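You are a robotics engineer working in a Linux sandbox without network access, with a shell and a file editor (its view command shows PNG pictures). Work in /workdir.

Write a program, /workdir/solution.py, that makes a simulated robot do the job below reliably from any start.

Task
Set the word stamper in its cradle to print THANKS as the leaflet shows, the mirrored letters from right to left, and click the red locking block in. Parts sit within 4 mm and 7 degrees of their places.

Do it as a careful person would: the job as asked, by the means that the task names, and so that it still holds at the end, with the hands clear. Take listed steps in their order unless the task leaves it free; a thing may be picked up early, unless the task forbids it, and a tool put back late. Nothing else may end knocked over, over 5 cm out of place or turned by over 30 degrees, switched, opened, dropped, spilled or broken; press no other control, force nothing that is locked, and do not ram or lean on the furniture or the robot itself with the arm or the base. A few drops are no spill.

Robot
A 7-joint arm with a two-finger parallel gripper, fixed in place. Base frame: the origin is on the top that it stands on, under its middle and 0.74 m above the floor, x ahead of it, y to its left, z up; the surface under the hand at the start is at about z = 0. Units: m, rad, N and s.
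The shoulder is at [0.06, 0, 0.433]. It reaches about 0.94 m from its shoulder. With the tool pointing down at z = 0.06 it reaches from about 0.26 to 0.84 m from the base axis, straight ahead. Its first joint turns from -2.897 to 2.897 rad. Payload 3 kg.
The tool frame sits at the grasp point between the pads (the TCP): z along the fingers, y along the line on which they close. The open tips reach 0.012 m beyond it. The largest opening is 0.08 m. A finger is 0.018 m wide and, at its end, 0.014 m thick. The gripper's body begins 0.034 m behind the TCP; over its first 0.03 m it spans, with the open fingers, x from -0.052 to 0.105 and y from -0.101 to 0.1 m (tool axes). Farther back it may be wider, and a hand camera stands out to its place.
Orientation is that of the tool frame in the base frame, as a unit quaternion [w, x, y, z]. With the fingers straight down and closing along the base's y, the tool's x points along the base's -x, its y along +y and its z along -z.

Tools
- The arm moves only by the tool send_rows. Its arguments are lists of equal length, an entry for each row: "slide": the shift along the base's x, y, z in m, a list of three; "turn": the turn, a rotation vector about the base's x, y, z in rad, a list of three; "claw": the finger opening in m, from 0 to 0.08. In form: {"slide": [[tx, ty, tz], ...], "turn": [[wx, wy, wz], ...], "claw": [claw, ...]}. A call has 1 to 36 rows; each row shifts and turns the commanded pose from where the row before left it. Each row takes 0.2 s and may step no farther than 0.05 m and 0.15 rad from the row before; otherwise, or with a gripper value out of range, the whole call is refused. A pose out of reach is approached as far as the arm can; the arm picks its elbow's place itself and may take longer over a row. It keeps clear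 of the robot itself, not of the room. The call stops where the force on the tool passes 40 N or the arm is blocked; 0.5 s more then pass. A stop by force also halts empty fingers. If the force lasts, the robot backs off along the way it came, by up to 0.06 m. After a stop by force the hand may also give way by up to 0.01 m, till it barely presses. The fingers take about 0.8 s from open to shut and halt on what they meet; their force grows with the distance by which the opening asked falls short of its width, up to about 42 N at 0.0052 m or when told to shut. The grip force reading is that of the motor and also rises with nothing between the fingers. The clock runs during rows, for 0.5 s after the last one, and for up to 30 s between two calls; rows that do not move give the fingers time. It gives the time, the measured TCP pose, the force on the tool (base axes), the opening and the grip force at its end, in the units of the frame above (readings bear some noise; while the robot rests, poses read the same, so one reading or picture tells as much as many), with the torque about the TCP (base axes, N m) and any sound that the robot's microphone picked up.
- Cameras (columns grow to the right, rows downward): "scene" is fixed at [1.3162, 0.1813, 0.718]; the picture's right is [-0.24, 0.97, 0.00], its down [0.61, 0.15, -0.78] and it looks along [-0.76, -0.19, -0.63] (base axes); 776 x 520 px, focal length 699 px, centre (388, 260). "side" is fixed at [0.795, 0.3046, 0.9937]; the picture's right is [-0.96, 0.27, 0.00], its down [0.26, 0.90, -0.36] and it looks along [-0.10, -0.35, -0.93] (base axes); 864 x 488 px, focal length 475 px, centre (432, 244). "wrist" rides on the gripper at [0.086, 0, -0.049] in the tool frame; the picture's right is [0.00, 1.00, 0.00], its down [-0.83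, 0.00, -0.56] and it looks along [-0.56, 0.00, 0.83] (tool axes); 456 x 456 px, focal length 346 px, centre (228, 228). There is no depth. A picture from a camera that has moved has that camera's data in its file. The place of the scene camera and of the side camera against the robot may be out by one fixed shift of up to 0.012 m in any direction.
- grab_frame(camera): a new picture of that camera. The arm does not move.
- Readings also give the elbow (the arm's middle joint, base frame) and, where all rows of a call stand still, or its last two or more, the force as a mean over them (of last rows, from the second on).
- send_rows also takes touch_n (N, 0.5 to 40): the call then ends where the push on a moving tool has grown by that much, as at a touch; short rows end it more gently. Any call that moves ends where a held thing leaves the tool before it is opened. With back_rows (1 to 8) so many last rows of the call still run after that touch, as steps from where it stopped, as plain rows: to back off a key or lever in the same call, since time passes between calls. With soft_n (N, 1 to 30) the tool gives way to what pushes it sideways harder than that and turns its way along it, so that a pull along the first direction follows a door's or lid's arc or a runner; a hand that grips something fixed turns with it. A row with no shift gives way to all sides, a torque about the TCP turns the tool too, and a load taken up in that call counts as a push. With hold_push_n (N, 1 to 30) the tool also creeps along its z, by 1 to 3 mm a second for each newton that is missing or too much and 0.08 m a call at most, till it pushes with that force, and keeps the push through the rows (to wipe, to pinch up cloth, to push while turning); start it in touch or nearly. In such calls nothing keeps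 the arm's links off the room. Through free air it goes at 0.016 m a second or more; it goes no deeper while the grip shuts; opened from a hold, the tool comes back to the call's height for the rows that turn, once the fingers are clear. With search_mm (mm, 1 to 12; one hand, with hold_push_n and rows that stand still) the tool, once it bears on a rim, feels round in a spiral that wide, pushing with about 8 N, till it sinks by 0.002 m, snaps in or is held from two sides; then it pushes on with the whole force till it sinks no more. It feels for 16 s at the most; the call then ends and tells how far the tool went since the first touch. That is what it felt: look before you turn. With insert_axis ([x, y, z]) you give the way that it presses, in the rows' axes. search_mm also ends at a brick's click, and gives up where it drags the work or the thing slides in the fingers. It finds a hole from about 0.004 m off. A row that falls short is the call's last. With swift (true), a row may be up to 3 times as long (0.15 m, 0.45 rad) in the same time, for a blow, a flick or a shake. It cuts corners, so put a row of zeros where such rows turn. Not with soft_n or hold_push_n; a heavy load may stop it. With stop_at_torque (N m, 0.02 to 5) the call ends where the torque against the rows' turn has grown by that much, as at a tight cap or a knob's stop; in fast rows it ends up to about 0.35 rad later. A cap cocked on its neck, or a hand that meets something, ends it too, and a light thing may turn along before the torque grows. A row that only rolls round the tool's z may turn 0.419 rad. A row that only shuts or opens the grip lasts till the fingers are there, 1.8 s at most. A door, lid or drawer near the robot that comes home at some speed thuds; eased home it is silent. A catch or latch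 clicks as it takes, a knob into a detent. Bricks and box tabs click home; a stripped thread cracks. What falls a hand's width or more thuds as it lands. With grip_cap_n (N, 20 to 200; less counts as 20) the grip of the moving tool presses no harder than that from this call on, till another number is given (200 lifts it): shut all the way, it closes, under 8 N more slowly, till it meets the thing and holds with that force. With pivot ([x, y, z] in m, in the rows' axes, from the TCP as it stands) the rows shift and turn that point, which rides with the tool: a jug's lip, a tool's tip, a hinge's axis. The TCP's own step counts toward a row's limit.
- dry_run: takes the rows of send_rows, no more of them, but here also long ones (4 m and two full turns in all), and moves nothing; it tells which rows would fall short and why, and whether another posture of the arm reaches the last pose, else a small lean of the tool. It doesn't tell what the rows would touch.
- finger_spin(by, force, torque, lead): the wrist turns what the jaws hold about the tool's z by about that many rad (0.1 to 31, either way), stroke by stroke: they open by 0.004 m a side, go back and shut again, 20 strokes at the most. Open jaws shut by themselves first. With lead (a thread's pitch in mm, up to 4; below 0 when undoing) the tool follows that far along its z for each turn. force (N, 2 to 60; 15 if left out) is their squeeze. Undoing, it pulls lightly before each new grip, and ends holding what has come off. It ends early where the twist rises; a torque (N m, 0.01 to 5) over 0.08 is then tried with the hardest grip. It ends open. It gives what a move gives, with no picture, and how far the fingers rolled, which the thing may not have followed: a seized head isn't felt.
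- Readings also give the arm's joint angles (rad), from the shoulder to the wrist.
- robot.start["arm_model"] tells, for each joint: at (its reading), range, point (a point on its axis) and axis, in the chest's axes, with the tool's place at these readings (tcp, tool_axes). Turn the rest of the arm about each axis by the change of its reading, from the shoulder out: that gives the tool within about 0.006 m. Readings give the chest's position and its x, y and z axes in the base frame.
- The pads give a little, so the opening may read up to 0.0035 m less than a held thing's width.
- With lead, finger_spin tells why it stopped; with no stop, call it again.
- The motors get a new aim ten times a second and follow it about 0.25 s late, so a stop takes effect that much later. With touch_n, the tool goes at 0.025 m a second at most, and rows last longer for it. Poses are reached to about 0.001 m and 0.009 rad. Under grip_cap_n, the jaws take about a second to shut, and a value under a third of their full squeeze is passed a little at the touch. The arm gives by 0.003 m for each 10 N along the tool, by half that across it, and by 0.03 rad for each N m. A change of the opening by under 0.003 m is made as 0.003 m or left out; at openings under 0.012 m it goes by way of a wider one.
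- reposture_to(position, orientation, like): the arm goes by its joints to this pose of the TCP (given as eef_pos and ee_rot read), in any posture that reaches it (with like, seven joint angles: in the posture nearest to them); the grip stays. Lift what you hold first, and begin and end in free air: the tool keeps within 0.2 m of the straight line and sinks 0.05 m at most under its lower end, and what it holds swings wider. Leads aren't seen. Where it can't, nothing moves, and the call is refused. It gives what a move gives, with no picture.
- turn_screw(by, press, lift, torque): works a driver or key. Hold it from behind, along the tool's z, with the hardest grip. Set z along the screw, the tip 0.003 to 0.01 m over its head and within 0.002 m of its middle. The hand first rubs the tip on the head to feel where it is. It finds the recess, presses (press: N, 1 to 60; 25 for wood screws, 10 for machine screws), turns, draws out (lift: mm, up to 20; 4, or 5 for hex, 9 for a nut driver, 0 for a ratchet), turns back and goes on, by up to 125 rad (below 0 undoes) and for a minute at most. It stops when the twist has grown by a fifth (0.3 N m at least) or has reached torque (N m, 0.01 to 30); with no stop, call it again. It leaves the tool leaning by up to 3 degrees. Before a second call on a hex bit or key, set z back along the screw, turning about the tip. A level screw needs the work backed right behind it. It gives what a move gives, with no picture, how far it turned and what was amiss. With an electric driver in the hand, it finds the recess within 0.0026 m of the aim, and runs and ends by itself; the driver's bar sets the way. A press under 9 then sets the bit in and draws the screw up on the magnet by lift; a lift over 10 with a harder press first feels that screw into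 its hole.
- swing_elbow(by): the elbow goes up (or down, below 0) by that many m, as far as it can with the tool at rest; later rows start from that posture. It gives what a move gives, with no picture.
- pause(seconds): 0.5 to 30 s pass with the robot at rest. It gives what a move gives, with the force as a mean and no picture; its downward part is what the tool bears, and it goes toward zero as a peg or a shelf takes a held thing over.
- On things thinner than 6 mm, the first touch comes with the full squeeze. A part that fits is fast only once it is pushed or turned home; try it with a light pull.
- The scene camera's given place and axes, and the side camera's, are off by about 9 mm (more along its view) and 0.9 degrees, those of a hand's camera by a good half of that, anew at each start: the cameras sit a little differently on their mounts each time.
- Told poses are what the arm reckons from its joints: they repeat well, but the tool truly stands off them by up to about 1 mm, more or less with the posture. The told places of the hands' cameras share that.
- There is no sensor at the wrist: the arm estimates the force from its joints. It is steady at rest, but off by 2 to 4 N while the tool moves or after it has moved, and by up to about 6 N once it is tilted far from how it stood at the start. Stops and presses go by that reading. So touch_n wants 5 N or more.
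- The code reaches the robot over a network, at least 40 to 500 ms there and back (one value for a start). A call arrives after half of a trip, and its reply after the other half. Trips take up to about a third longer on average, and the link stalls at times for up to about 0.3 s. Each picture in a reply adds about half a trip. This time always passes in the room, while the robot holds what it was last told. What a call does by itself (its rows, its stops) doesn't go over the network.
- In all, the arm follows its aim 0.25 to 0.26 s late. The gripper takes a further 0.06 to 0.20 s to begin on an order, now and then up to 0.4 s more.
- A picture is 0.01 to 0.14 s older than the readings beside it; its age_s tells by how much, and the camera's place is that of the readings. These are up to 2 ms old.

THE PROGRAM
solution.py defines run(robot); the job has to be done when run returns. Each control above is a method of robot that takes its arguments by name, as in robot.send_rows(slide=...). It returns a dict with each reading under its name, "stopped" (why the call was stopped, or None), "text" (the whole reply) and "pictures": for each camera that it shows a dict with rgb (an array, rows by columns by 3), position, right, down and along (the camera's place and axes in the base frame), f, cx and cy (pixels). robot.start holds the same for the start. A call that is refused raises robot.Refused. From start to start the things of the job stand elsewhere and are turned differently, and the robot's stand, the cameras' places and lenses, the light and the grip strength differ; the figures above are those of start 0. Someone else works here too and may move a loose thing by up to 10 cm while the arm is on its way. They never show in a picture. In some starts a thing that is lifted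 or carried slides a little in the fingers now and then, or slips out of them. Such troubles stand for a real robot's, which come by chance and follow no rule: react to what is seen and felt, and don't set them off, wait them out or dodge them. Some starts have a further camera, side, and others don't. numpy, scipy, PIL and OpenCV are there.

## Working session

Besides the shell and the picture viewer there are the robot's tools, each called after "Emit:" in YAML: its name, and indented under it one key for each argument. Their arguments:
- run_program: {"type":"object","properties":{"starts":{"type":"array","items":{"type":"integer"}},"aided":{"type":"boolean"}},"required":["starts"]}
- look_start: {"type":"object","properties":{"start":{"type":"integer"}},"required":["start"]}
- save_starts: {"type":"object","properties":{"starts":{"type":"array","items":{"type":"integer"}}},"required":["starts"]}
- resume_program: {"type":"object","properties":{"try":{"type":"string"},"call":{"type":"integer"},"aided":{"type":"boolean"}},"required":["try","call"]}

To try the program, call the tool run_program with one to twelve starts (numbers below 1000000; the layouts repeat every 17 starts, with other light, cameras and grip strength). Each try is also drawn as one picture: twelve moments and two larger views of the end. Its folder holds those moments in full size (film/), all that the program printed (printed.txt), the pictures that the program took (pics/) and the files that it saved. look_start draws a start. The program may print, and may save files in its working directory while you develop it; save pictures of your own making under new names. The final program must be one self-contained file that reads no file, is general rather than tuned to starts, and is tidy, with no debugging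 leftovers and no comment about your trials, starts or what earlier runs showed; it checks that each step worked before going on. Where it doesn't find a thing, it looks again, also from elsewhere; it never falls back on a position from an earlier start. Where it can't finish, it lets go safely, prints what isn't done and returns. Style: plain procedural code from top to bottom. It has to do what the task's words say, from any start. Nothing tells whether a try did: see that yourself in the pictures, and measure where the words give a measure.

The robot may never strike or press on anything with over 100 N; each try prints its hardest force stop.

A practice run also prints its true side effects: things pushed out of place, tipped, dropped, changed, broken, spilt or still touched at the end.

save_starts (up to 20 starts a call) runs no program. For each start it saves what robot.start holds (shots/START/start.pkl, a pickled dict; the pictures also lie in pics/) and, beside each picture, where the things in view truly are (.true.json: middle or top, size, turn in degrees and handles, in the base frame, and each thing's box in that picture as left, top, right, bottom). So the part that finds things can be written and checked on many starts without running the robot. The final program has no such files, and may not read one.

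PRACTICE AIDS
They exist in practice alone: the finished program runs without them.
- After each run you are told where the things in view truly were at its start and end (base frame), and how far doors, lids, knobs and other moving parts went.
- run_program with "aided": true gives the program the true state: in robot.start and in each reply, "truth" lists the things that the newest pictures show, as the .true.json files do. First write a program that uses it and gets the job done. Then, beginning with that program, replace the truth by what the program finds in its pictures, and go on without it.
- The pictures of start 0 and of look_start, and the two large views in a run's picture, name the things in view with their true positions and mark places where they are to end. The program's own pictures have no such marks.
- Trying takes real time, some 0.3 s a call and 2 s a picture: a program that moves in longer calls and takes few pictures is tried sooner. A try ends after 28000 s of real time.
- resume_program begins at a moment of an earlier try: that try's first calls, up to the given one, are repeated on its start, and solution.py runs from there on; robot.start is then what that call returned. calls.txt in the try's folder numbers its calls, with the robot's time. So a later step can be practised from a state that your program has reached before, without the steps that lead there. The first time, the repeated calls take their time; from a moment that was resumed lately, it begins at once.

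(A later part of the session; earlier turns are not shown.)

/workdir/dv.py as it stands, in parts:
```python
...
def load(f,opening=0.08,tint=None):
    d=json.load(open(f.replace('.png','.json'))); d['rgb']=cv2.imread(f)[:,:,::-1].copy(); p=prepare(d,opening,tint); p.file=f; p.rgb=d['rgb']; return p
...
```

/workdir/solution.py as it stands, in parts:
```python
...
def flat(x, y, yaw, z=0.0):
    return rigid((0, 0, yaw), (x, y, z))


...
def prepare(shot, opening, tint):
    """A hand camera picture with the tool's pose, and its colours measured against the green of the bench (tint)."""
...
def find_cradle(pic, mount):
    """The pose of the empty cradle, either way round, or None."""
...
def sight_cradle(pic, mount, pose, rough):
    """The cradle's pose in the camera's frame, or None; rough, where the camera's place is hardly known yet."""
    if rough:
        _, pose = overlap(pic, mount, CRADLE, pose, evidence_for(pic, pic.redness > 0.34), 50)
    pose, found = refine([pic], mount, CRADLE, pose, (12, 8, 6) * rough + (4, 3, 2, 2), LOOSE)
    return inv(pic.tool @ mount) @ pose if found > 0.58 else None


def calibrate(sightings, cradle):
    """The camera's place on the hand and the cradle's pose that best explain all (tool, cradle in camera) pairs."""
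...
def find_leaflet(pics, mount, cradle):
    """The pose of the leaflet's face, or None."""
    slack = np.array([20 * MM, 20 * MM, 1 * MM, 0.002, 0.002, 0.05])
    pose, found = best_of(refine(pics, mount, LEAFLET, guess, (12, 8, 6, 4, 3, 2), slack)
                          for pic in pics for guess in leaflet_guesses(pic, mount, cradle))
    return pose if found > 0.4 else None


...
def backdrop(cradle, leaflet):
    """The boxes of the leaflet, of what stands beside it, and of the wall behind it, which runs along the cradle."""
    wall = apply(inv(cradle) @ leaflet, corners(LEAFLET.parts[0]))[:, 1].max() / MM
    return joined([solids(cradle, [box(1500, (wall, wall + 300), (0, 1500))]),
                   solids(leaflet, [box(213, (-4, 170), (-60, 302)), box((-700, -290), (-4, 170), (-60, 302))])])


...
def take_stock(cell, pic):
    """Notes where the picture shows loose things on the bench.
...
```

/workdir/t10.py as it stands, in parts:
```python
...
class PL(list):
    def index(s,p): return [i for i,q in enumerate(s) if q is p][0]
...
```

```bash
cd /workdir && sed -n 1520,1860p solution.py
```

```text
        tool = plan.pose @ plan.grip
        if all(angle_between(tool, other) > 0.15 for other in failed):
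            set_claw(cell, plan.opening)
            if travel(cell, backed(tool, 0.07)) and arm_can(cell, straight(cell.aim, tool)):
                return plan
            failed.append(tool)
        if len(failed) == 8:
            break
    return None


def pick(cell, name):
    """Takes a thing up. Gives the plan that goes with the grip, or None where it has to be tried afresh."""
    plan = approach(cell, plans(cell, name, cell.poses[name], spots(cell, name)))
    if plan is None:
        drag_out(cell, name)
    pic = snap(cell)
    if name not in take_stock(cell, pic)[0]:
        if name not in cell.poses or not track(cell, [pic], name, 4 * MM):
            raise Lost
        face = cell.poses[name] @ GLYPH_FACE
        if name in WORD and plan.goal is None and read_face(pic, cell.mount, face, 1, [name])[0] < 0.65:
            raise Lost
    pose = cell.poses[name] = nearest_like(name, cell.poses[name], plan.pose)
    if distance(pose, plan.pose) > 12 * MM or angle_between(pose, plan.pose) > 15 * DEG:
        return None
    others = standing(cell, [name])
    if min(clearance(backed(pose @ plan.grip, way), plan.opening, others) for way in (0, 0.03)) < 0:
        return None
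    line_up(cell, backed(pose @ plan.grip, 0.032), (1.5, 1.5, 1.5))
    close_up = snap(cell)
    if not track(cell, [close_up], name, 2 * MM):
        move(cell, backed(cell.aim, 0.04))
        raise Lost
    track(cell, [pic, close_up], name, 1 * MM)
    return plan if grip(cell, name, plan) else None


def grip(cell, name, plan):
    """Goes in, shuts the hand, and lifts the thing a little if it feels as wide as it should. Gives True if so."""
    pose = cell.poses[name]
    touched = not move(cell, pose @ plan.grip, 0.005, touch_n=9)
    if not touched:
        set_claw(cell, 0.0)
    width = cell.reply["opening"]
    missed = touched or (not -3.5 * MM < width - plan.width < 1.5 * MM if plan.width else width < 12 * MM)
    rolled = (name == "lock" and not plan.shifts and plan.width > 0.02
              and (abs(plan.grip[1, 1]) > 0.7) != (width > LOCK_WIDER_THAN))
    if missed or rolled:
        set_claw(cell, plan.opening)
        move(cell, backed(cell.aim, 0.06))
        if missed:
            raise Lost
        cell.poses[name], cell.lock_tried = pose @ QUARTER_ROLL, False
        return False
    cell.vain_grips.clear()
    offset = (inv(cell.tool) @ pose @ plan.grip)[:3, 3] * [1, 0, 1]
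    learn_hold(cell, name, shifted(*offset) @ inv(plan.grip))
    move(cell, raised(cell.aim, 0.02), 0.008)
    return True


def learn_hold(cell, name, in_hand):
    """Notes how the thing that was just gripped lies and looks in the hand.

    The jaws hold all things in their middle, so each grip tells where the camera sees that middle.
    """
    pic = snap(cell)
    slack = np.array([0.3 * MM, 0.8 * MM, 0.3 * MM, 0.002, 0.002, 0.01])
    guesses = [in_hand, squared(name, in_hand, np.eye(3)[1])]
    fits = [refine([pic], cell.mount, MODELS[name], pic.tool @ guess, (4, 3, 2, 2), slack, pic.tool[:3, :3])
            for guess in guesses]
    in_hand, (pose, found) = max(zip(guesses, fits), key=lambda entry: entry[1][1])
    if found > 0.5:
        cell.jaws_middle.append((inv(pic.tool) @ pose @ inv(in_hand))[1, 3])
    cell.held, cell.in_hand = name, shifted(y=np.median(cell.jaws_middle or [0])) @ in_hand
    cell.looks = likeness(pic, cell.mount, name, pic.tool @ cell.in_hand)


def let_go(cell):
    """Opens the hand a little and draws it back along the fingers."""
    cell.poses[cell.held] = cell.tool @ cell.in_hand
    cell.held = None
    set_claw(cell, cell.reply["opening"] + 12 * MM)
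    move(cell, backed(cell.aim, 0.02), 0.008)
    move(cell, backed(cell.aim, 0.05))


def put_down(cell, goal):
    """Sets the held thing down on the bench in this pose. Gives False where the hand doesn't get there."""
    name = cell.held
    if not travel(cell, raised(goal @ inv(cell.in_hand), 0.03)):
        return False
    measure_hold(cell, snap(cell))
    tool = goal @ inv(cell.in_hand)
    if clearance(tool, cell.reply["opening"], standing(cell, [name])) < 0:
        tool = resting(name, cell.aim @ cell.in_hand) @ inv(cell.in_hand)
    if move(cell, raised(tool, 7 * MM), 0.004, touch_n=8):
        move(cell, raised(tool, -1 * MM), 0.0015, touch_n=6)
    let_go(cell)
    cell.poses[name] = settled(name, cell.poses[name])
    return True


def put_aside(cell):
    """Sets the held thing down as it stands, on the best free place; failing that, on what is under it."""
    name = cell.held
    pose = cell.tool @ cell.in_hand
    plan = SimpleNamespace(grip=inv(cell.in_hand), width=cell.reply["opening"])
    stance = settled(name, inv(flat(*pose[:2, 3], heading(cell.tool))) @ pose)
    places = spots(cell, name)
    for look_ahead in (True, False):
        goal = free_goal(cell, name, plan, stance, places, look_ahead)
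        if goal is not None and put_down(cell, goal):
            return
    move(cell, resting(name, cell.aim @ cell.in_hand) @ inv(cell.in_hand), 0.005, touch_n=6)
    let_go(cell)


# Ways into the seats: how far a thing's leading lower corner is from its seated place, along and across the stamper,
# and how high over the rim (mm); then the thing's roll and pitch about that corner (degrees). The channel and the lock
# go in edge first and are levelled against the walls; a letter comes down apart from its neighbour and slides up to it.
WAYS_IN = {
    "channel": [(-2.5, 1.6, 2.5, 14, 3.5), (-2.5, 1.6, -4.5, 14, 3.5), (1.8, 1.6, -4.5, 14, 3.5),
                (1.8, 1.2, -4.5, 14, 0), (0.6, 0, -4.5, 14, 0), (0.6, -0.9, -4.5, 0, 0), (0.2, -0.2, -8, 0, 0),
                (0, 0, -16, 0, 0)],
    "lock": [(0.2, 1, 2.5, 10, 0), (0.2, 1, -2.8, 10, 0), (0.2, -0.8, -2.8, 10, 0), (0.2, -0.8, -2.8, 0, 0),
             (0.2, 0, -8, 0, 0)],
    **dict.fromkeys(WORD, [(-4.5, 0, 2.5, 0, 0), (-4.5, 0, -8, 0, 0), (0.8, 0, -8, 0, 0)])}

# Shifts of the whole way, along and across the stamper (mm), for when a thing has caught on the rim.
RETRIES = {"channel": [(1.5, 0), (-1.5, 0), (0, -1), (0, 1), (3, 0), (-3, 0)],
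           "lock": [(1, 0), (0.5, -0.7), (2, 0), (0.5, 0.7), (-0.8, 0)],
           **dict.fromkeys(WORD, [(0, 0), (-1, 0.9), (-1, -0.9)])}


def rim_height(name):
    return np.ptp((SLOT if name == "channel" else TROUGH)[:, 2])


def tool_at(cell, along, across, height, roll=0.0, pitch=0.0):
    """The tool's pose for the held thing at a point of its way in."""
    low, high = MODELS[cell.held].parts[0]
    corner = np.array([high[0], low[1], low[2]])
    place = corner + np.array([along, across, height]) * MM + rim_height(cell.held) * UP
    tilt = rigid((0, pitch * DEG, 0), place) @ rigid((roll * DEG, 0, 0))
    return seat_of(cell, cell.held) @ tilt @ shifted(*-corner) @ inv(cell.in_hand)


def off_seat(cell):
    """How far the held thing is from its seat, along the seat's axes."""
    return (inv(seat_of(cell, cell.held)) @ cell.tool @ cell.in_hand)[:3, 3]


def in_sight(cell):
    """Measures the held thing and its seat in one picture. Gives False where either isn't as expected.

    A held channel hides most of the cradle, so the cradle's last known pose may have to do.
    """
    pic = snap(cell)
    if cradle_is_gone(cell, pic) or not measure_hold(cell, pic):
        return False
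    if cell.held == "channel":
        measure_cradle(cell, pic)
    return cell.held == "channel" or measure_channel(cell, pic)


def enter(cell, way):
    """Takes the held thing along a way in and down to the floor of its seat. Gives True where it gets there."""
    stops = [tool_at(cell, *point) for point in way]
    line_up(cell, stops[0], (0.6, 0.45, 1.0))
    follow(cell, [pose for a, b in zip(stops, stops[1:]) for pose in straight(a, b, 1.6 * MM, 0.03) + [b]], touch_n=12)
    if off_seat(cell)[2] > rim_height(cell.held) / 2:
        return False
    move(cell, raised(cell.aim, -off_seat(cell)[2] - 0.8 * MM), 0.001, touch_n=7)
    return off_seat(cell)[2] < 3 * MM


def lift_out(cell):
    """Takes the held thing up from its seat; a block first goes back from its neighbour, which it would drag along."""
    for back in () if cell.held == "channel" else (2.2 * MM, 1.5 * MM):
        if off_seat(cell)[0] > -3.5 * MM:
            step = -(back + off_seat(cell)[0]) * seat_of(cell, cell.held)[:3, 0]
            move(cell, shifted(*step) @ cell.aim, 0.0012, touch_n=8)
    move(cell, raised(cell.aim, rim_height(cell.held) + 0.03 - off_seat(cell)[2]), 0.004)


def insert(cell):
    """Puts the held thing in its seat by sight, aiming a little aside at each retry. Gives True where it is in."""
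    apart = 0 if cell.held == "channel" else -4.5
    for along, across in [(0, 0)] + RETRIES[cell.held]:
        if not (travel(cell, tool_at(cell, apart, 0, 30)) and in_sight(cell)):
            return False
        if move(cell, tool_at(cell, apart, 0, 5), 0.004, touch_n=8) and in_sight(cell):
            if enter(cell, np.array(WAYS_IN[cell.held]) + (along, across, 0, 0, 0)):
                return True
        lift_out(cell)
    return False


def press_home(cell):
    """Pushes straight down, a little harder each time, and eases off. Gives True where the lock was heard to take."""
    start = cell.tool
    for _ in range(14):
        if clicked(cell) or cell.reply["wrist_force"][2] > 31:
            break
        drift = (start - cell.tool)[:2, 3] * 0.7
        move(cell, shifted(*drift, -1.5 * MM) @ cell.aim, 0.001, touch_n=30)
    move(cell, raised(start, cell.tool[2, 3] - start[2, 3]), 0.002, touch_n=30)
    return clicked(cell)


def clicked(cell):
    return any("snap" in sound or "click" in sound for sound in cell.sounds)


def drag_out(cell, name):
    """Moves a thing that lies askew or hemmed in to a free place, where it has to be found anew."""
    plan = approach(cell, rough_plans(cell, name, cell.poses[name]))
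    if plan is None:
        raise Trouble(f"the hand finds no way to the {title(name)}")
    line_up(cell, backed(plan.pose @ plan.grip, 0.035), (1.5, 1.5, 1.5))
    cell.rough = None
    cell.vain_grips.append(plan.pose)
    grip(cell, name, plan)
    put_aside(cell)
    raise Lost


def recover(cell, name):
    """Finds a thing that isn't where it was thought to be, and sees what it may have knocked.

    The first round passes over places at which the hand has gripped in vain; the second gives them another chance.
    """
    rise(cell, 0.16)
    set_claw(cell, 0.08)
    looks = [search, examine_stamper]
    if name in cell.poses and gap(solids(cell.poses[name], bulk(name)), solids(cell.cradle, CRADLE.parts)) < 0.05:
        looks.reverse()
    for patience in (0, 2):
        cell.patience = patience
        if any(look(cell, name) for look in looks):
            break
        follow_cradle(cell)
    else:
        raise Trouble(f"the {title(name)} was not found")
    if cell.rough == name:
        drag_out(cell, name)
    review(cell)


# ---------------------------------------------------------------- the job

def set_in_place(cell, name):
    """One go at a thing: to its seat if it can go straight there, else to a place and stance from which it can."""
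    plan = pick(cell, name)
    if plan is None or plan.goal is not None and put_down(cell, plan.goal):
        return
    cell.sounds.clear()
    if plan.goal is not None:
        put_aside(cell)
    elif not insert(cell):
        put_aside(cell)
        follow_cradle(cell)
        review(cell)
    elif name == "lock" and not press_home(cell):
        # A lock that doesn't take is upside down: it comes out, to be turned over on the bench.
        lift_out(cell)
        put_aside(cell)
        cell.poses[name], cell.lock_tried = cell.poses[name] @ HALF_TURNS[3], True
        review(cell)
    else:
        let_go(cell)
        cell.seated.add(name)
        cell.locked = name == "lock"
        review(cell)


def next_thing(cell):
    """The first thing that isn't seated; but before it, what hasn't been found or lies in the stamper out of turn."""
    to_do = [name for name in ORDER if name not in cell.seated]
    in_the_way = [name for name in to_do[1:] if name in cell.poses and cell.poses[name][2, 3] > 0.03]
    return ([name for name in to_do if name not in cell.poses] + in_the_way[::-1] + to_do)[0]


def assemble(cell):
    """Works on one thing after the other, till the lock has clicked in."""
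    lost = None
    for _ in range(120):
        name = lost or next_thing(cell)
        try:
            if lost or name not in cell.poses:
                recover(cell, name)
            else:
                set_in_place(cell, name)
            lost = None
        except Lost:
            lost = name
        if cell.locked:
            if len(cell.seated) < len(ORDER):
                raise Trouble("the locked stamper doesn't look as it should")
            return
    raise Trouble("there were too many mishaps")


def withdraw(cell):
    """Sets down what the hand still holds and takes the hand up, clear of the work."""
    with suppress(Lost):
        if cell.held:
            put_aside(cell)
    if cell.backdrop is not None:
        rise(cell, 0.2)


def run(robot):
    cell = SimpleNamespace(
        robot=robot, reply=None, sounds=[],             # the last readings, and what has been heard
        tool=None, aim=None, claw=0.08,                 # the measured pose; the commanded pose and opening
        mount=CAMERA, tint=None, jaws_middle=[],        # what is learnt about the hand camera
        cradle=None, backdrop=None, front=None,         # the cradle, what stands behind it, the bench's edge
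        overviews=[], poses={}, seated=set(),           # pictures from high up; the things' poses; which are in
        held=None, in_hand=None, looks=None,            # what the hand holds, its pose in the hand and its edges
        rough=None, vain_grips=[], patience=0,          # what is only roughly found; where grips found nothing
        lock_tried=False, locked=False)
    note(cell, robot.start)
    cell.aim = cell.tool
    try:
        survey(cell)
        measure_camera(cell)
        assemble(cell)
        print("Done: the stamper is set to print", WORD, "and the locking block has clicked in.")
    except (Trouble, robot.Refused) as why:
        missing = [title(name) for name in ORDER if name not in cell.seated]
        print(f"Not done, since {why}. Not in place: {', '.join(missing)}.")
    withdraw(cell)
```

```bash
cd /workdir && ls runs/026_start54/pics | head -5; ls runs/026_start54/pics | wc -l; f=$(ls runs/026_start54/pics/*.json | sed -n 8p); cat $f; echo; tail -3 runs/026_start54/calls.txt; awk '{print $4}' runs/026_start54/calls.txt | sort | uniq -c; cmp solution.py runs/027_start61/solution.py && echo same
```

```text
000_scene.json
000_scene.png
000_side.json
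000_side.png
000_wrist.json
236
{"position": [0.4561, -0.0077, 0.2142], "right": [0.0189, 0.9998, -0.0016], "down": [0.8252, -0.0147, 0.5646], "along": [0.5645, -0.0121, -0.8254], "f": 345.7, "cx": 228.0, "cy": 228.0, "age_s": 0.04}
563 1122.2 s send_rows
564 1122.7 s grab_frame
565 1124.9 s send_rows
     87 dry_run
    115 grab_frame
    339 send_rows
     24 swing_elbow
same
```

```bash
cd /workdir && cat > t52.py <<'E'
import glob, json, os, sys
import numpy as np
for d in sorted(glob.glob('runs/02[67]_start*')):
    fs = sorted(glob.glob(d + '/pics/*_wrist.json'))
    if not fs: continue
    out = []
    for f in fs:
        j = json.load(open(f)); n = int(os.path.basename(f)[:3])
        p, a = np.array(j['position']), np.array(j['along'])
        out.append((n, p[2], -p[2] / a[2]))
    high = [(n, round(w, 2)) for n, z, w in out if w > 0.29 and n > 12]
    calls = open(d + '/calls.txt').read()
    print(d, len(fs), 'far views:', high, 'reposture', calls.count('reposture'))
E
python t52.py
```

```text
runs/026_start51 81 far views: [(156, np.float64(0.31))] reposture 0
runs/026_start52 78 far views: [] reposture 0
runs/026_start53 76 far views: [(241, np.float64(0.32))] reposture 0
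runs/026_start54 116 far views: [(99, np.float64(0.32)), (535, np.float64(0.31))] reposture 0
runs/026_start55 92 far views: [(89, np.float64(0.31)), (92, np.float64(0.31)), (97, np.float64(0.43)), (101, np.float64(0.42))] reposture 0
runs/027_start32 89 far views: [] reposture 0
runs/027_start56 68 far views: [] reposture 0
runs/027_start57 88 far views: [] reposture 0
runs/027_start58 92 far views: [(293, np.float64(0.31))] reposture 0
runs/027_start59 80 far views: [] reposture 0
runs/027_start60 91 far views: [] reposture 0
runs/027_start61 86 far views: [] reposture 1
```

```bash
cd /workdir && cat > t53.py <<'E'
import glob, os, cv2, numpy as np
ev = [('026_start51',156),('026_start53',241),('026_start54',99),('026_start54',535),('026_start55',89),('027_start58',293)]
rows = []
for d, n in ev:
    fs = sorted(glob.glob(f'runs/{d}/pics/*_wrist.png'))
    k = [int(os.path.basename(f)[:3]) for f in fs].index(n)
    ims = []
    for f in fs[k-4:k+2]:
        im = cv2.resize(cv2.imread(f), (256, 256), interpolation=cv2.INTER_AREA)
        cv2.putText(im, d[-2:] + ':' + os.path.basename(f)[:3], (4, 16), 0, 0.55, (0, 255, 255), 2)
        ims.append(im)
    rows.append(np.hstack(ims))
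cv2.imwrite('v/events.png', np.vstack(rows))
E
python t53.py
```

```text
(no output)
```

View /workdir/v/events.png

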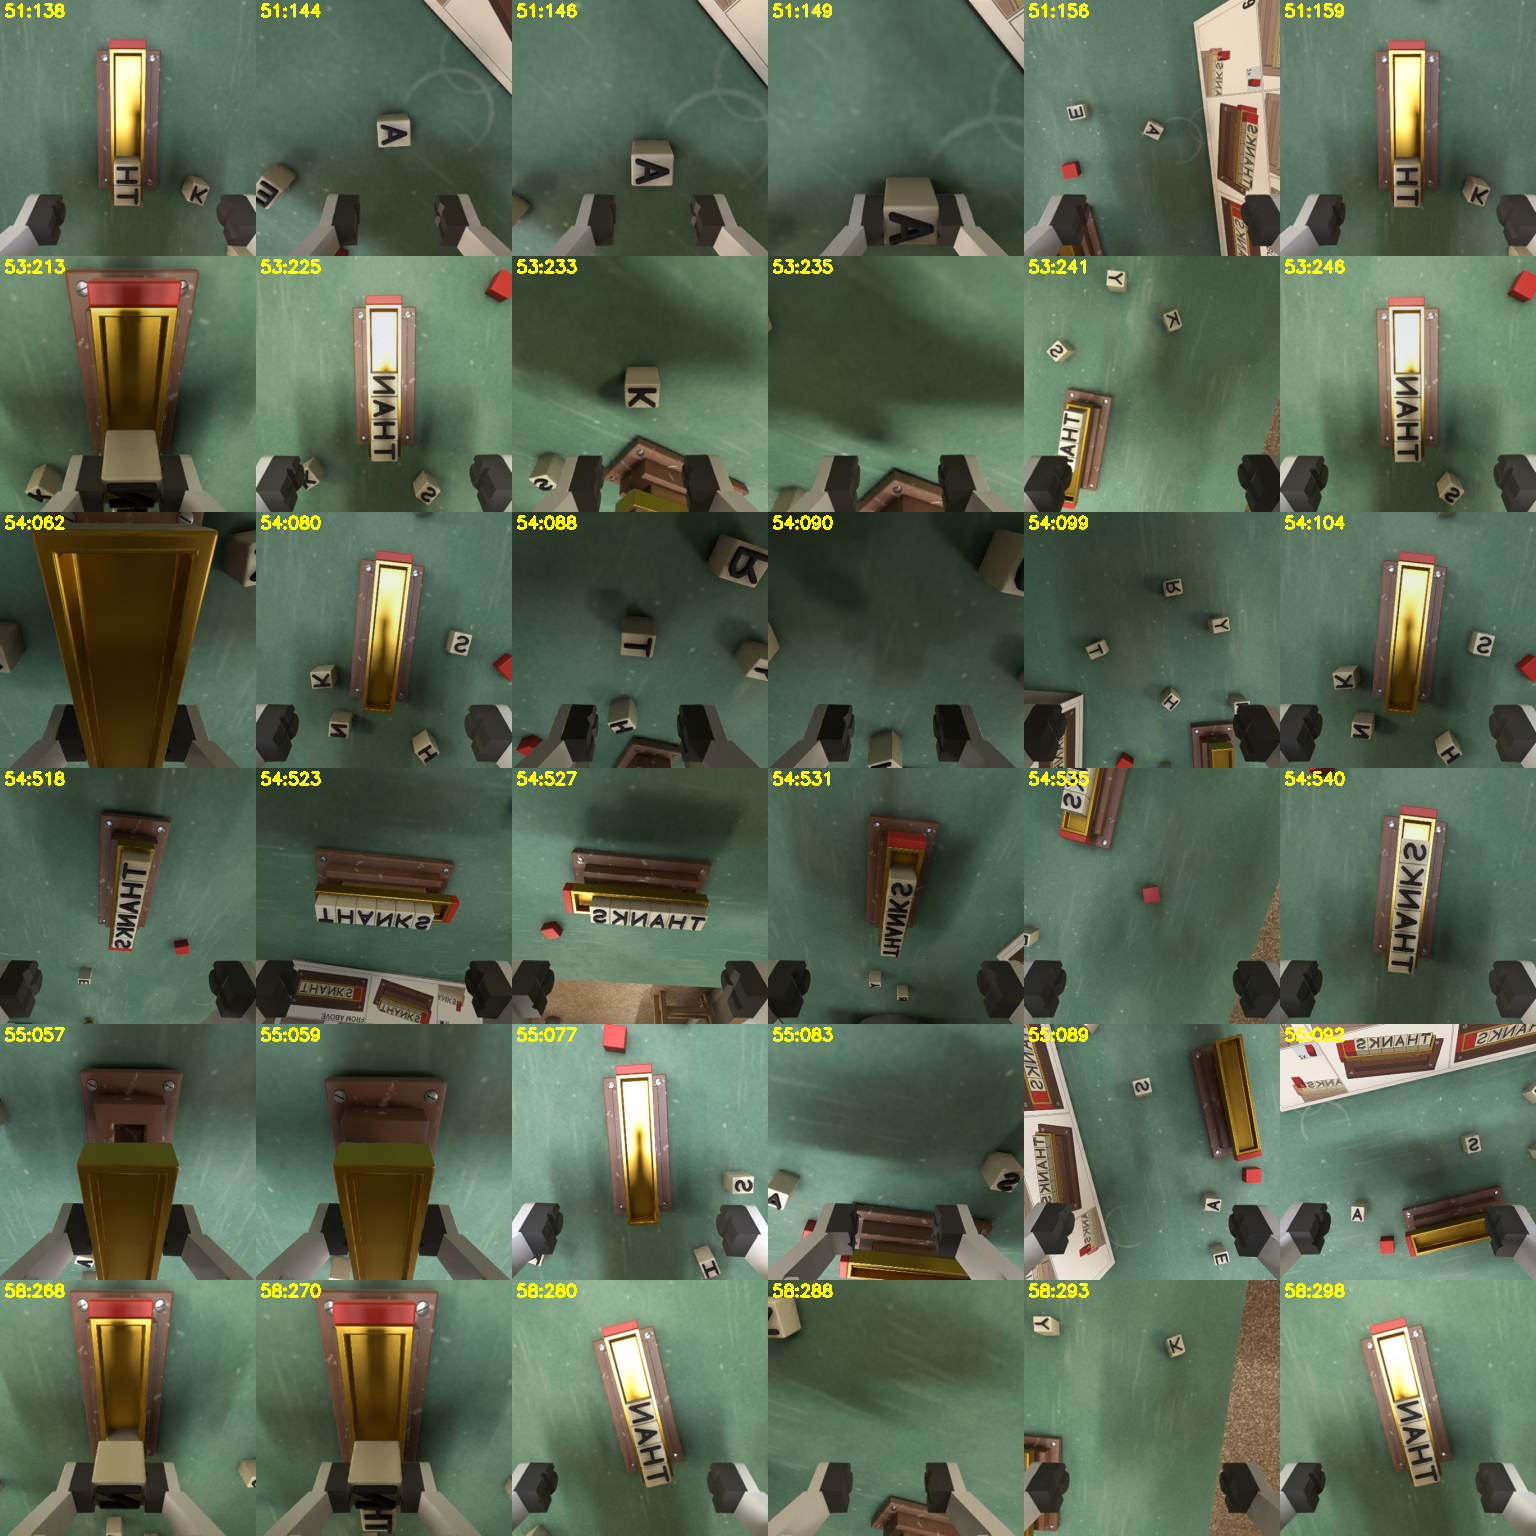

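```bash
cd /workdir && cat > t54.py <<'E'
import glob, os, sys, cv2, numpy as np
d, a, b, out = sys.argv[1], int(sys.argv[2]), int(sys.argv[3]), sys.argv[4]
fs = [f for f in sorted(glob.glob(f'runs/{d}/pics/*_wrist.png')) if a <= int(os.path.basename(f)[:3]) <= b]
ims = []
for f in fs:
    im = cv2.resize(cv2.imread(f), (228, 228), interpolation=cv2.INTER_AREA)
    cv2.putText(im, os.path.basename(f)[:3], (4, 16), 0, 0.55, (0, 255, 255), 2)
    ims.append(im)
while len(ims) % 7: ims.append(ims[0] * 0)
cv2.imwrite(out, np.vstack([np.hstack(ims[k:k+7]) for k in range(0, len(ims), 7)]))
E
python t54.py 026_start55 1 125 v/a.png; python t54.py 026_start54 315 565 v/b.png
```

```text
(no output)
```

View /workdir/v/a.png

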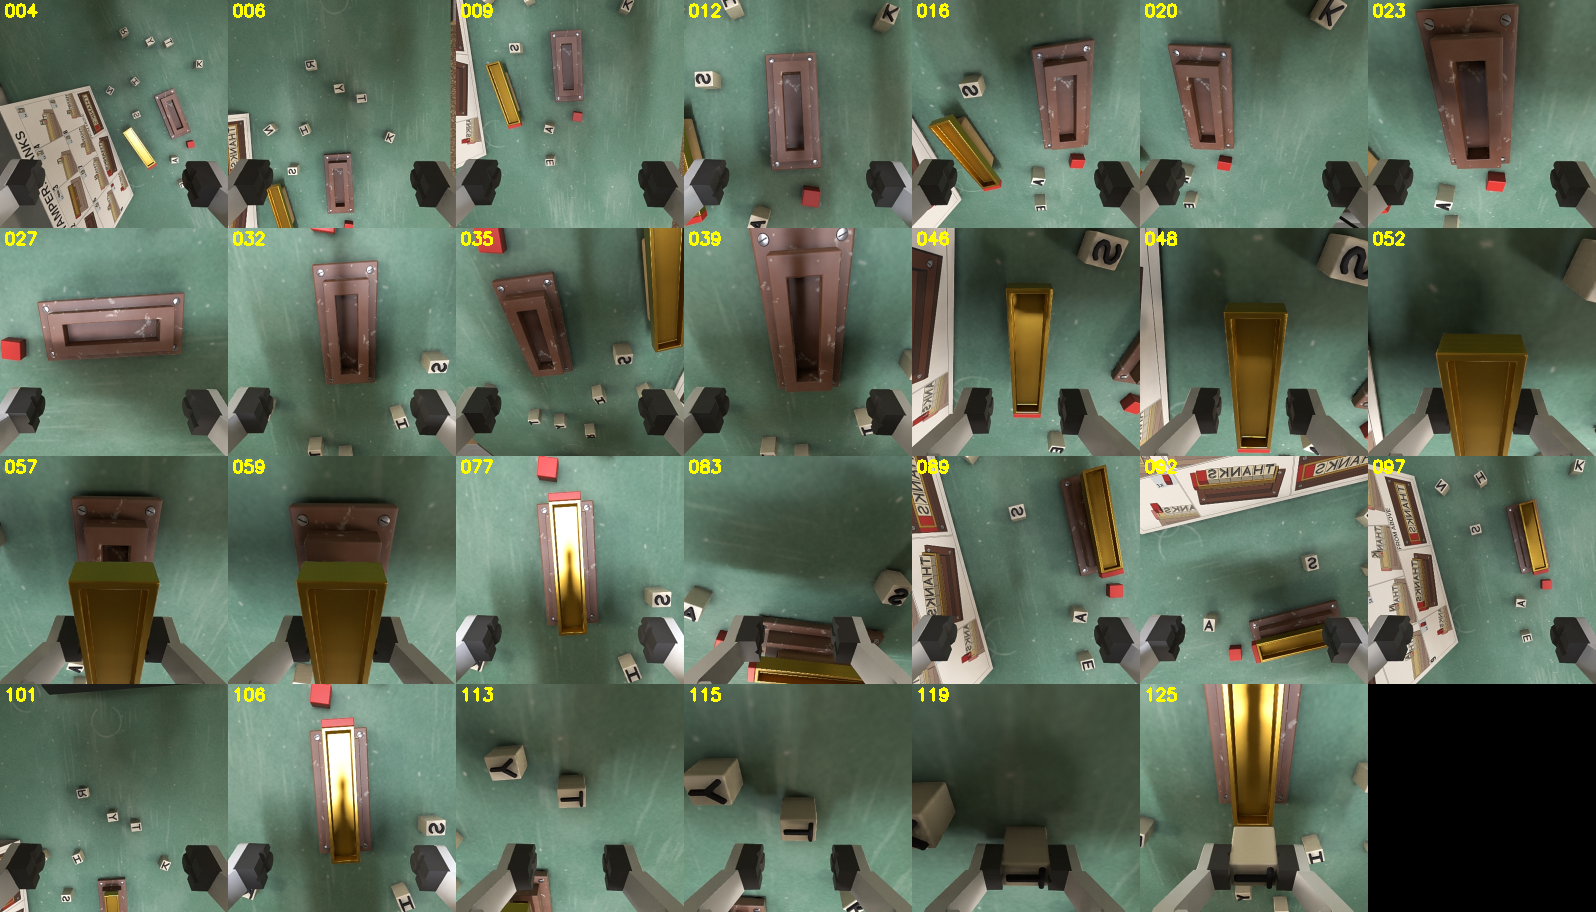

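View /workdir/v/b.png

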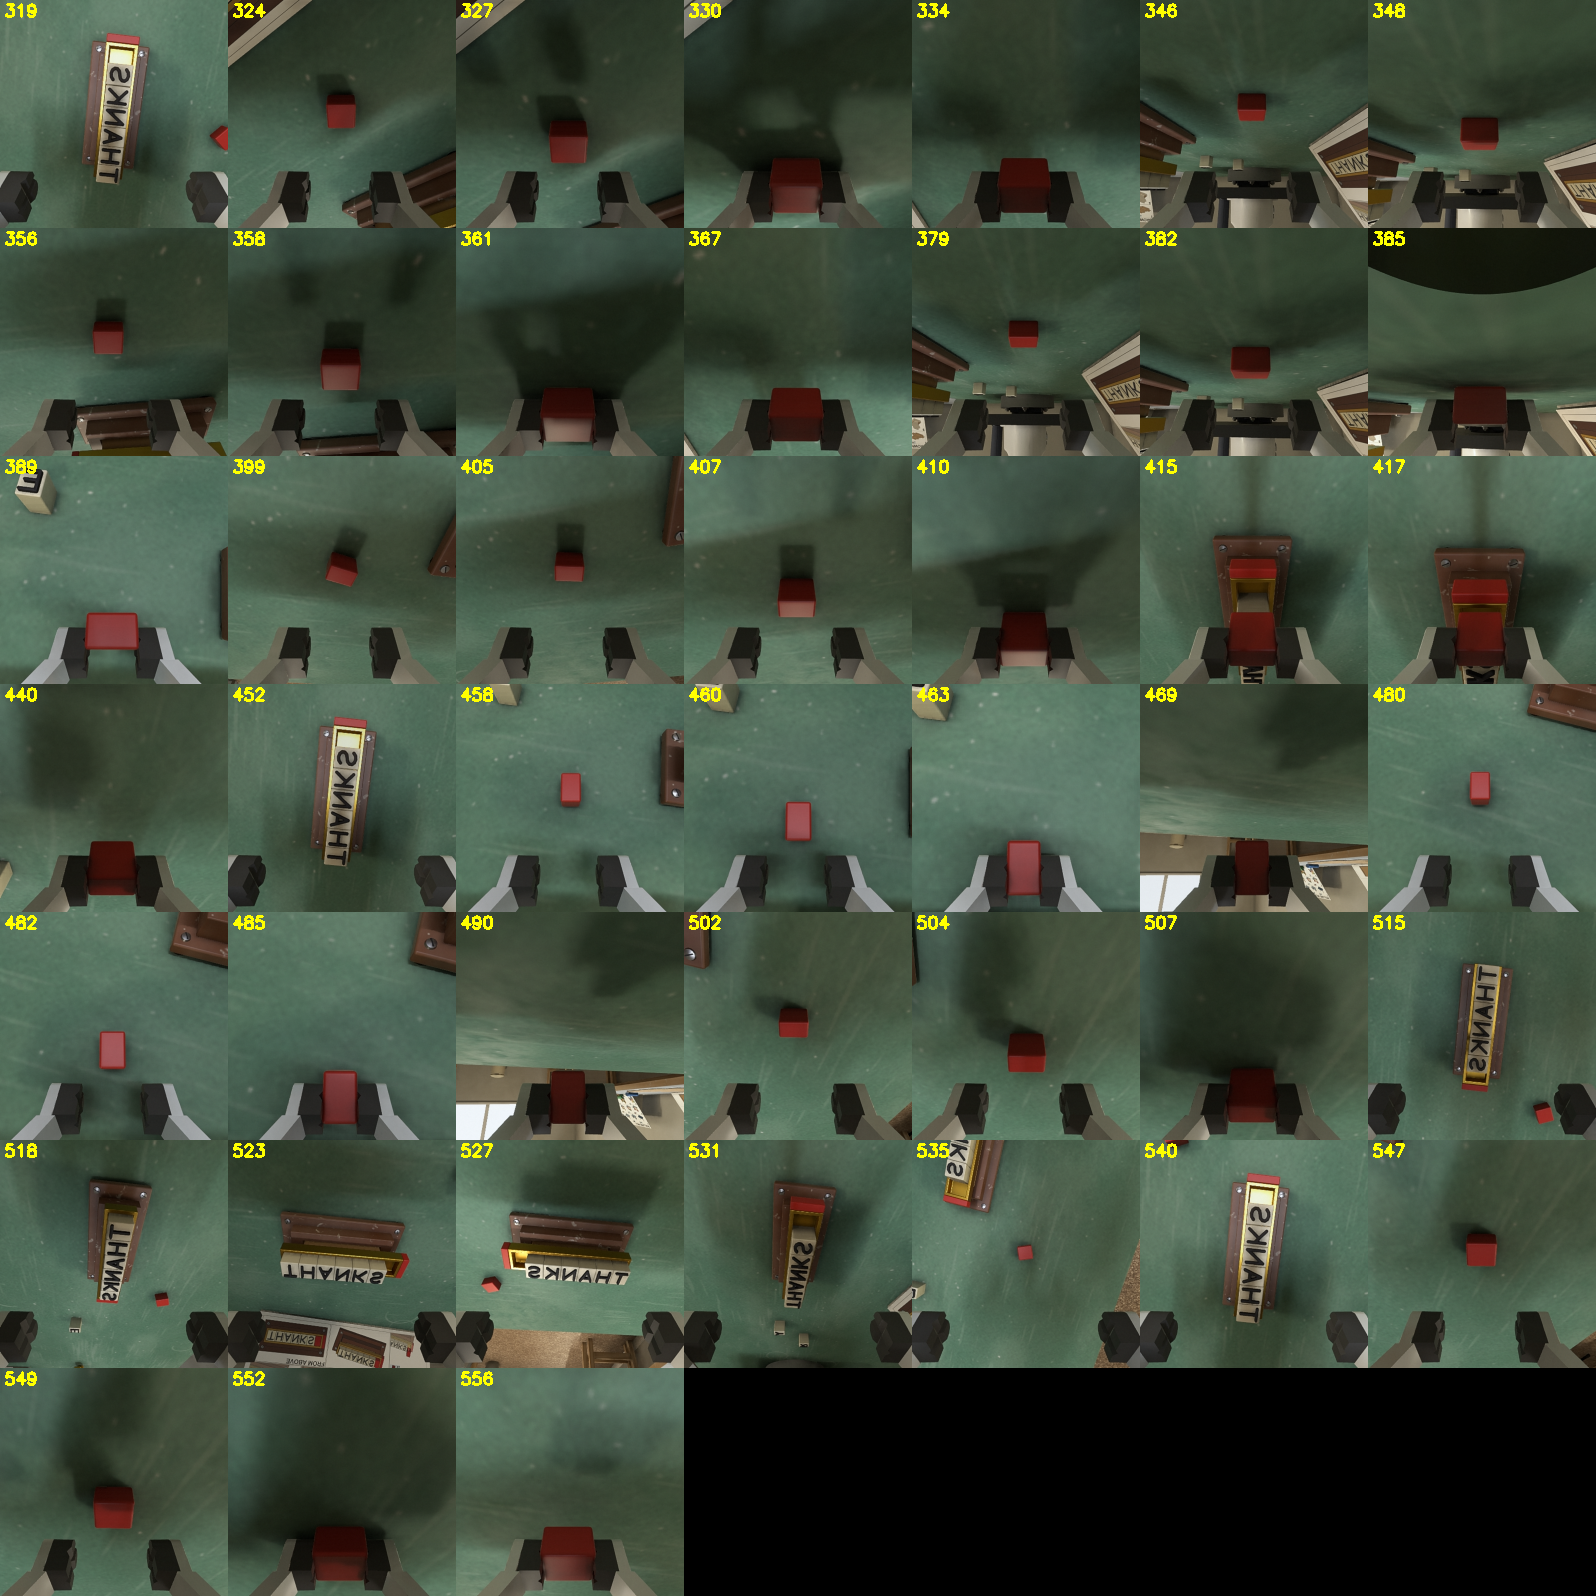

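```bash
cd /workdir && cat > t55.py <<'E'
import glob, json, os, sys, cv2, numpy as np
from types import SimpleNamespace
import solution as S
d = sys.argv[1]
def load(f, tint, opening=0.08):
    j = json.load(open(f)); j['rgb'] = cv2.imread(f[:-5] + '.png')[..., ::-1].copy()
    p = S.prepare(j, opening, tint); p.n = int(os.path.basename(f)[:3]); return p
fs = sorted(glob.glob(f'runs/{d}/pics/*_wrist.json'))[1:]
p0 = load(fs[0], None); views = [load(f, p0.tint) for f in fs[:11]]
cr = None
for p in views[:3]:
    cr = cr if cr is not None else S.find_cradle(p, S.CAMERA)
lf = S.find_leaflet(views[:3], S.CAMERA, cr)
cr = cr @ S.flat(0, 0, np.pi * (cr[:3, 0] @ lf[:3, 0] < 0))
cell = SimpleNamespace(mount=S.CAMERA, cradle=cr, poses={}, seated=set(), held=None)
for rough in (True, False, False):
    s = [(p.tool, S.sight_cradle(p, cell.mount, cell.cradle, rough)) for p in views]
    cell.mount, cell.cradle = S.calibrate([x for x in s if x[1] is not None], cr)
cell.backdrop = S.backdrop(cell.cradle, S.find_leaflet(views[:3], cell.mount, cell.cradle))
for p in views + [load(fs[11], p0.tint, 0.047)]:
    seen, strays = S.take_stock(cell, p)
    print(p.n, {k: np.round(cell.poses[k][:2, 3], 3).tolist() for k in sorted(seen)})
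E
python t55.py 026_start55
cat > t56.py <<'E'
import glob, json, os
import numpy as np
for d in sorted(glob.glob('runs/02[67]_start*')):
    fs = sorted(glob.glob(d + '/pics/*_wrist.json'))
    out = []
    for f in fs[12:]:
        j = json.load(open(f)); p, a = np.array(j['position']), np.array(j['along'])
        slant, way = np.arccos(-a[2]), -(p[2] - 0.035) / a[2]
        if abs(way - 0.23) < 0.012 and min(abs(slant - s) for s in (0.7, 0.5, 0.1)) < 0.03: out.append(int(os.path.basename(f)[:3]))
    print(d, out)
E
python t56.py
```

```text
4 {'A': [0.797, -0.1], 'H': [0.496, -0.122], 'K': [0.527, 0.09], 'N': [0.491, -0.209], 'R': [0.338, -0.095], 'S': [0.6, -0.161], 'T': [0.426, 0.024], 'Y': [0.398, -0.029], 'lock': [0.771, -0.026]}
6 {'H': [0.497, -0.123], 'K': [0.528, 0.089], 'N': [0.491, -0.211], 'R': [0.338, -0.096], 'S': [0.601, -0.162], 'T': [0.697, -0.172], 'Y': [0.399, -0.03]}
9 {'A': [0.797, -0.101], 'E': [0.889, -0.106], 'S': [0.6, -0.162], 'channel': [0.702, -0.196], 'lock': [0.771, -0.028]}
12 {'K': [0.526, 0.09], 'S': [0.6, -0.163], 'lock': [0.772, -0.027]}
16 {'S': [0.601, -0.162], 'channel': [0.704, -0.196], 'lock': [0.773, -0.027]}
20 {'lock': [0.773, -0.028]}
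23 {'lock': [0.774, -0.027]}
27 {}
32 {'S': [0.599, -0.162]}
35 {'S': [0.599, -0.162]}
39 {}
46 {'S': [0.6, -0.16], 'channel': [0.703, -0.195]}
runs/026_start51 []
runs/026_start52 []
runs/026_start53 []
runs/026_start54 [515, 518, 523, 527, 531]
runs/026_start55 []
runs/027_start32 []
runs/027_start56 []
runs/027_start57 []
runs/027_start58 []
runs/027_start59 []
runs/027_start60 []
runs/027_start61 []
```

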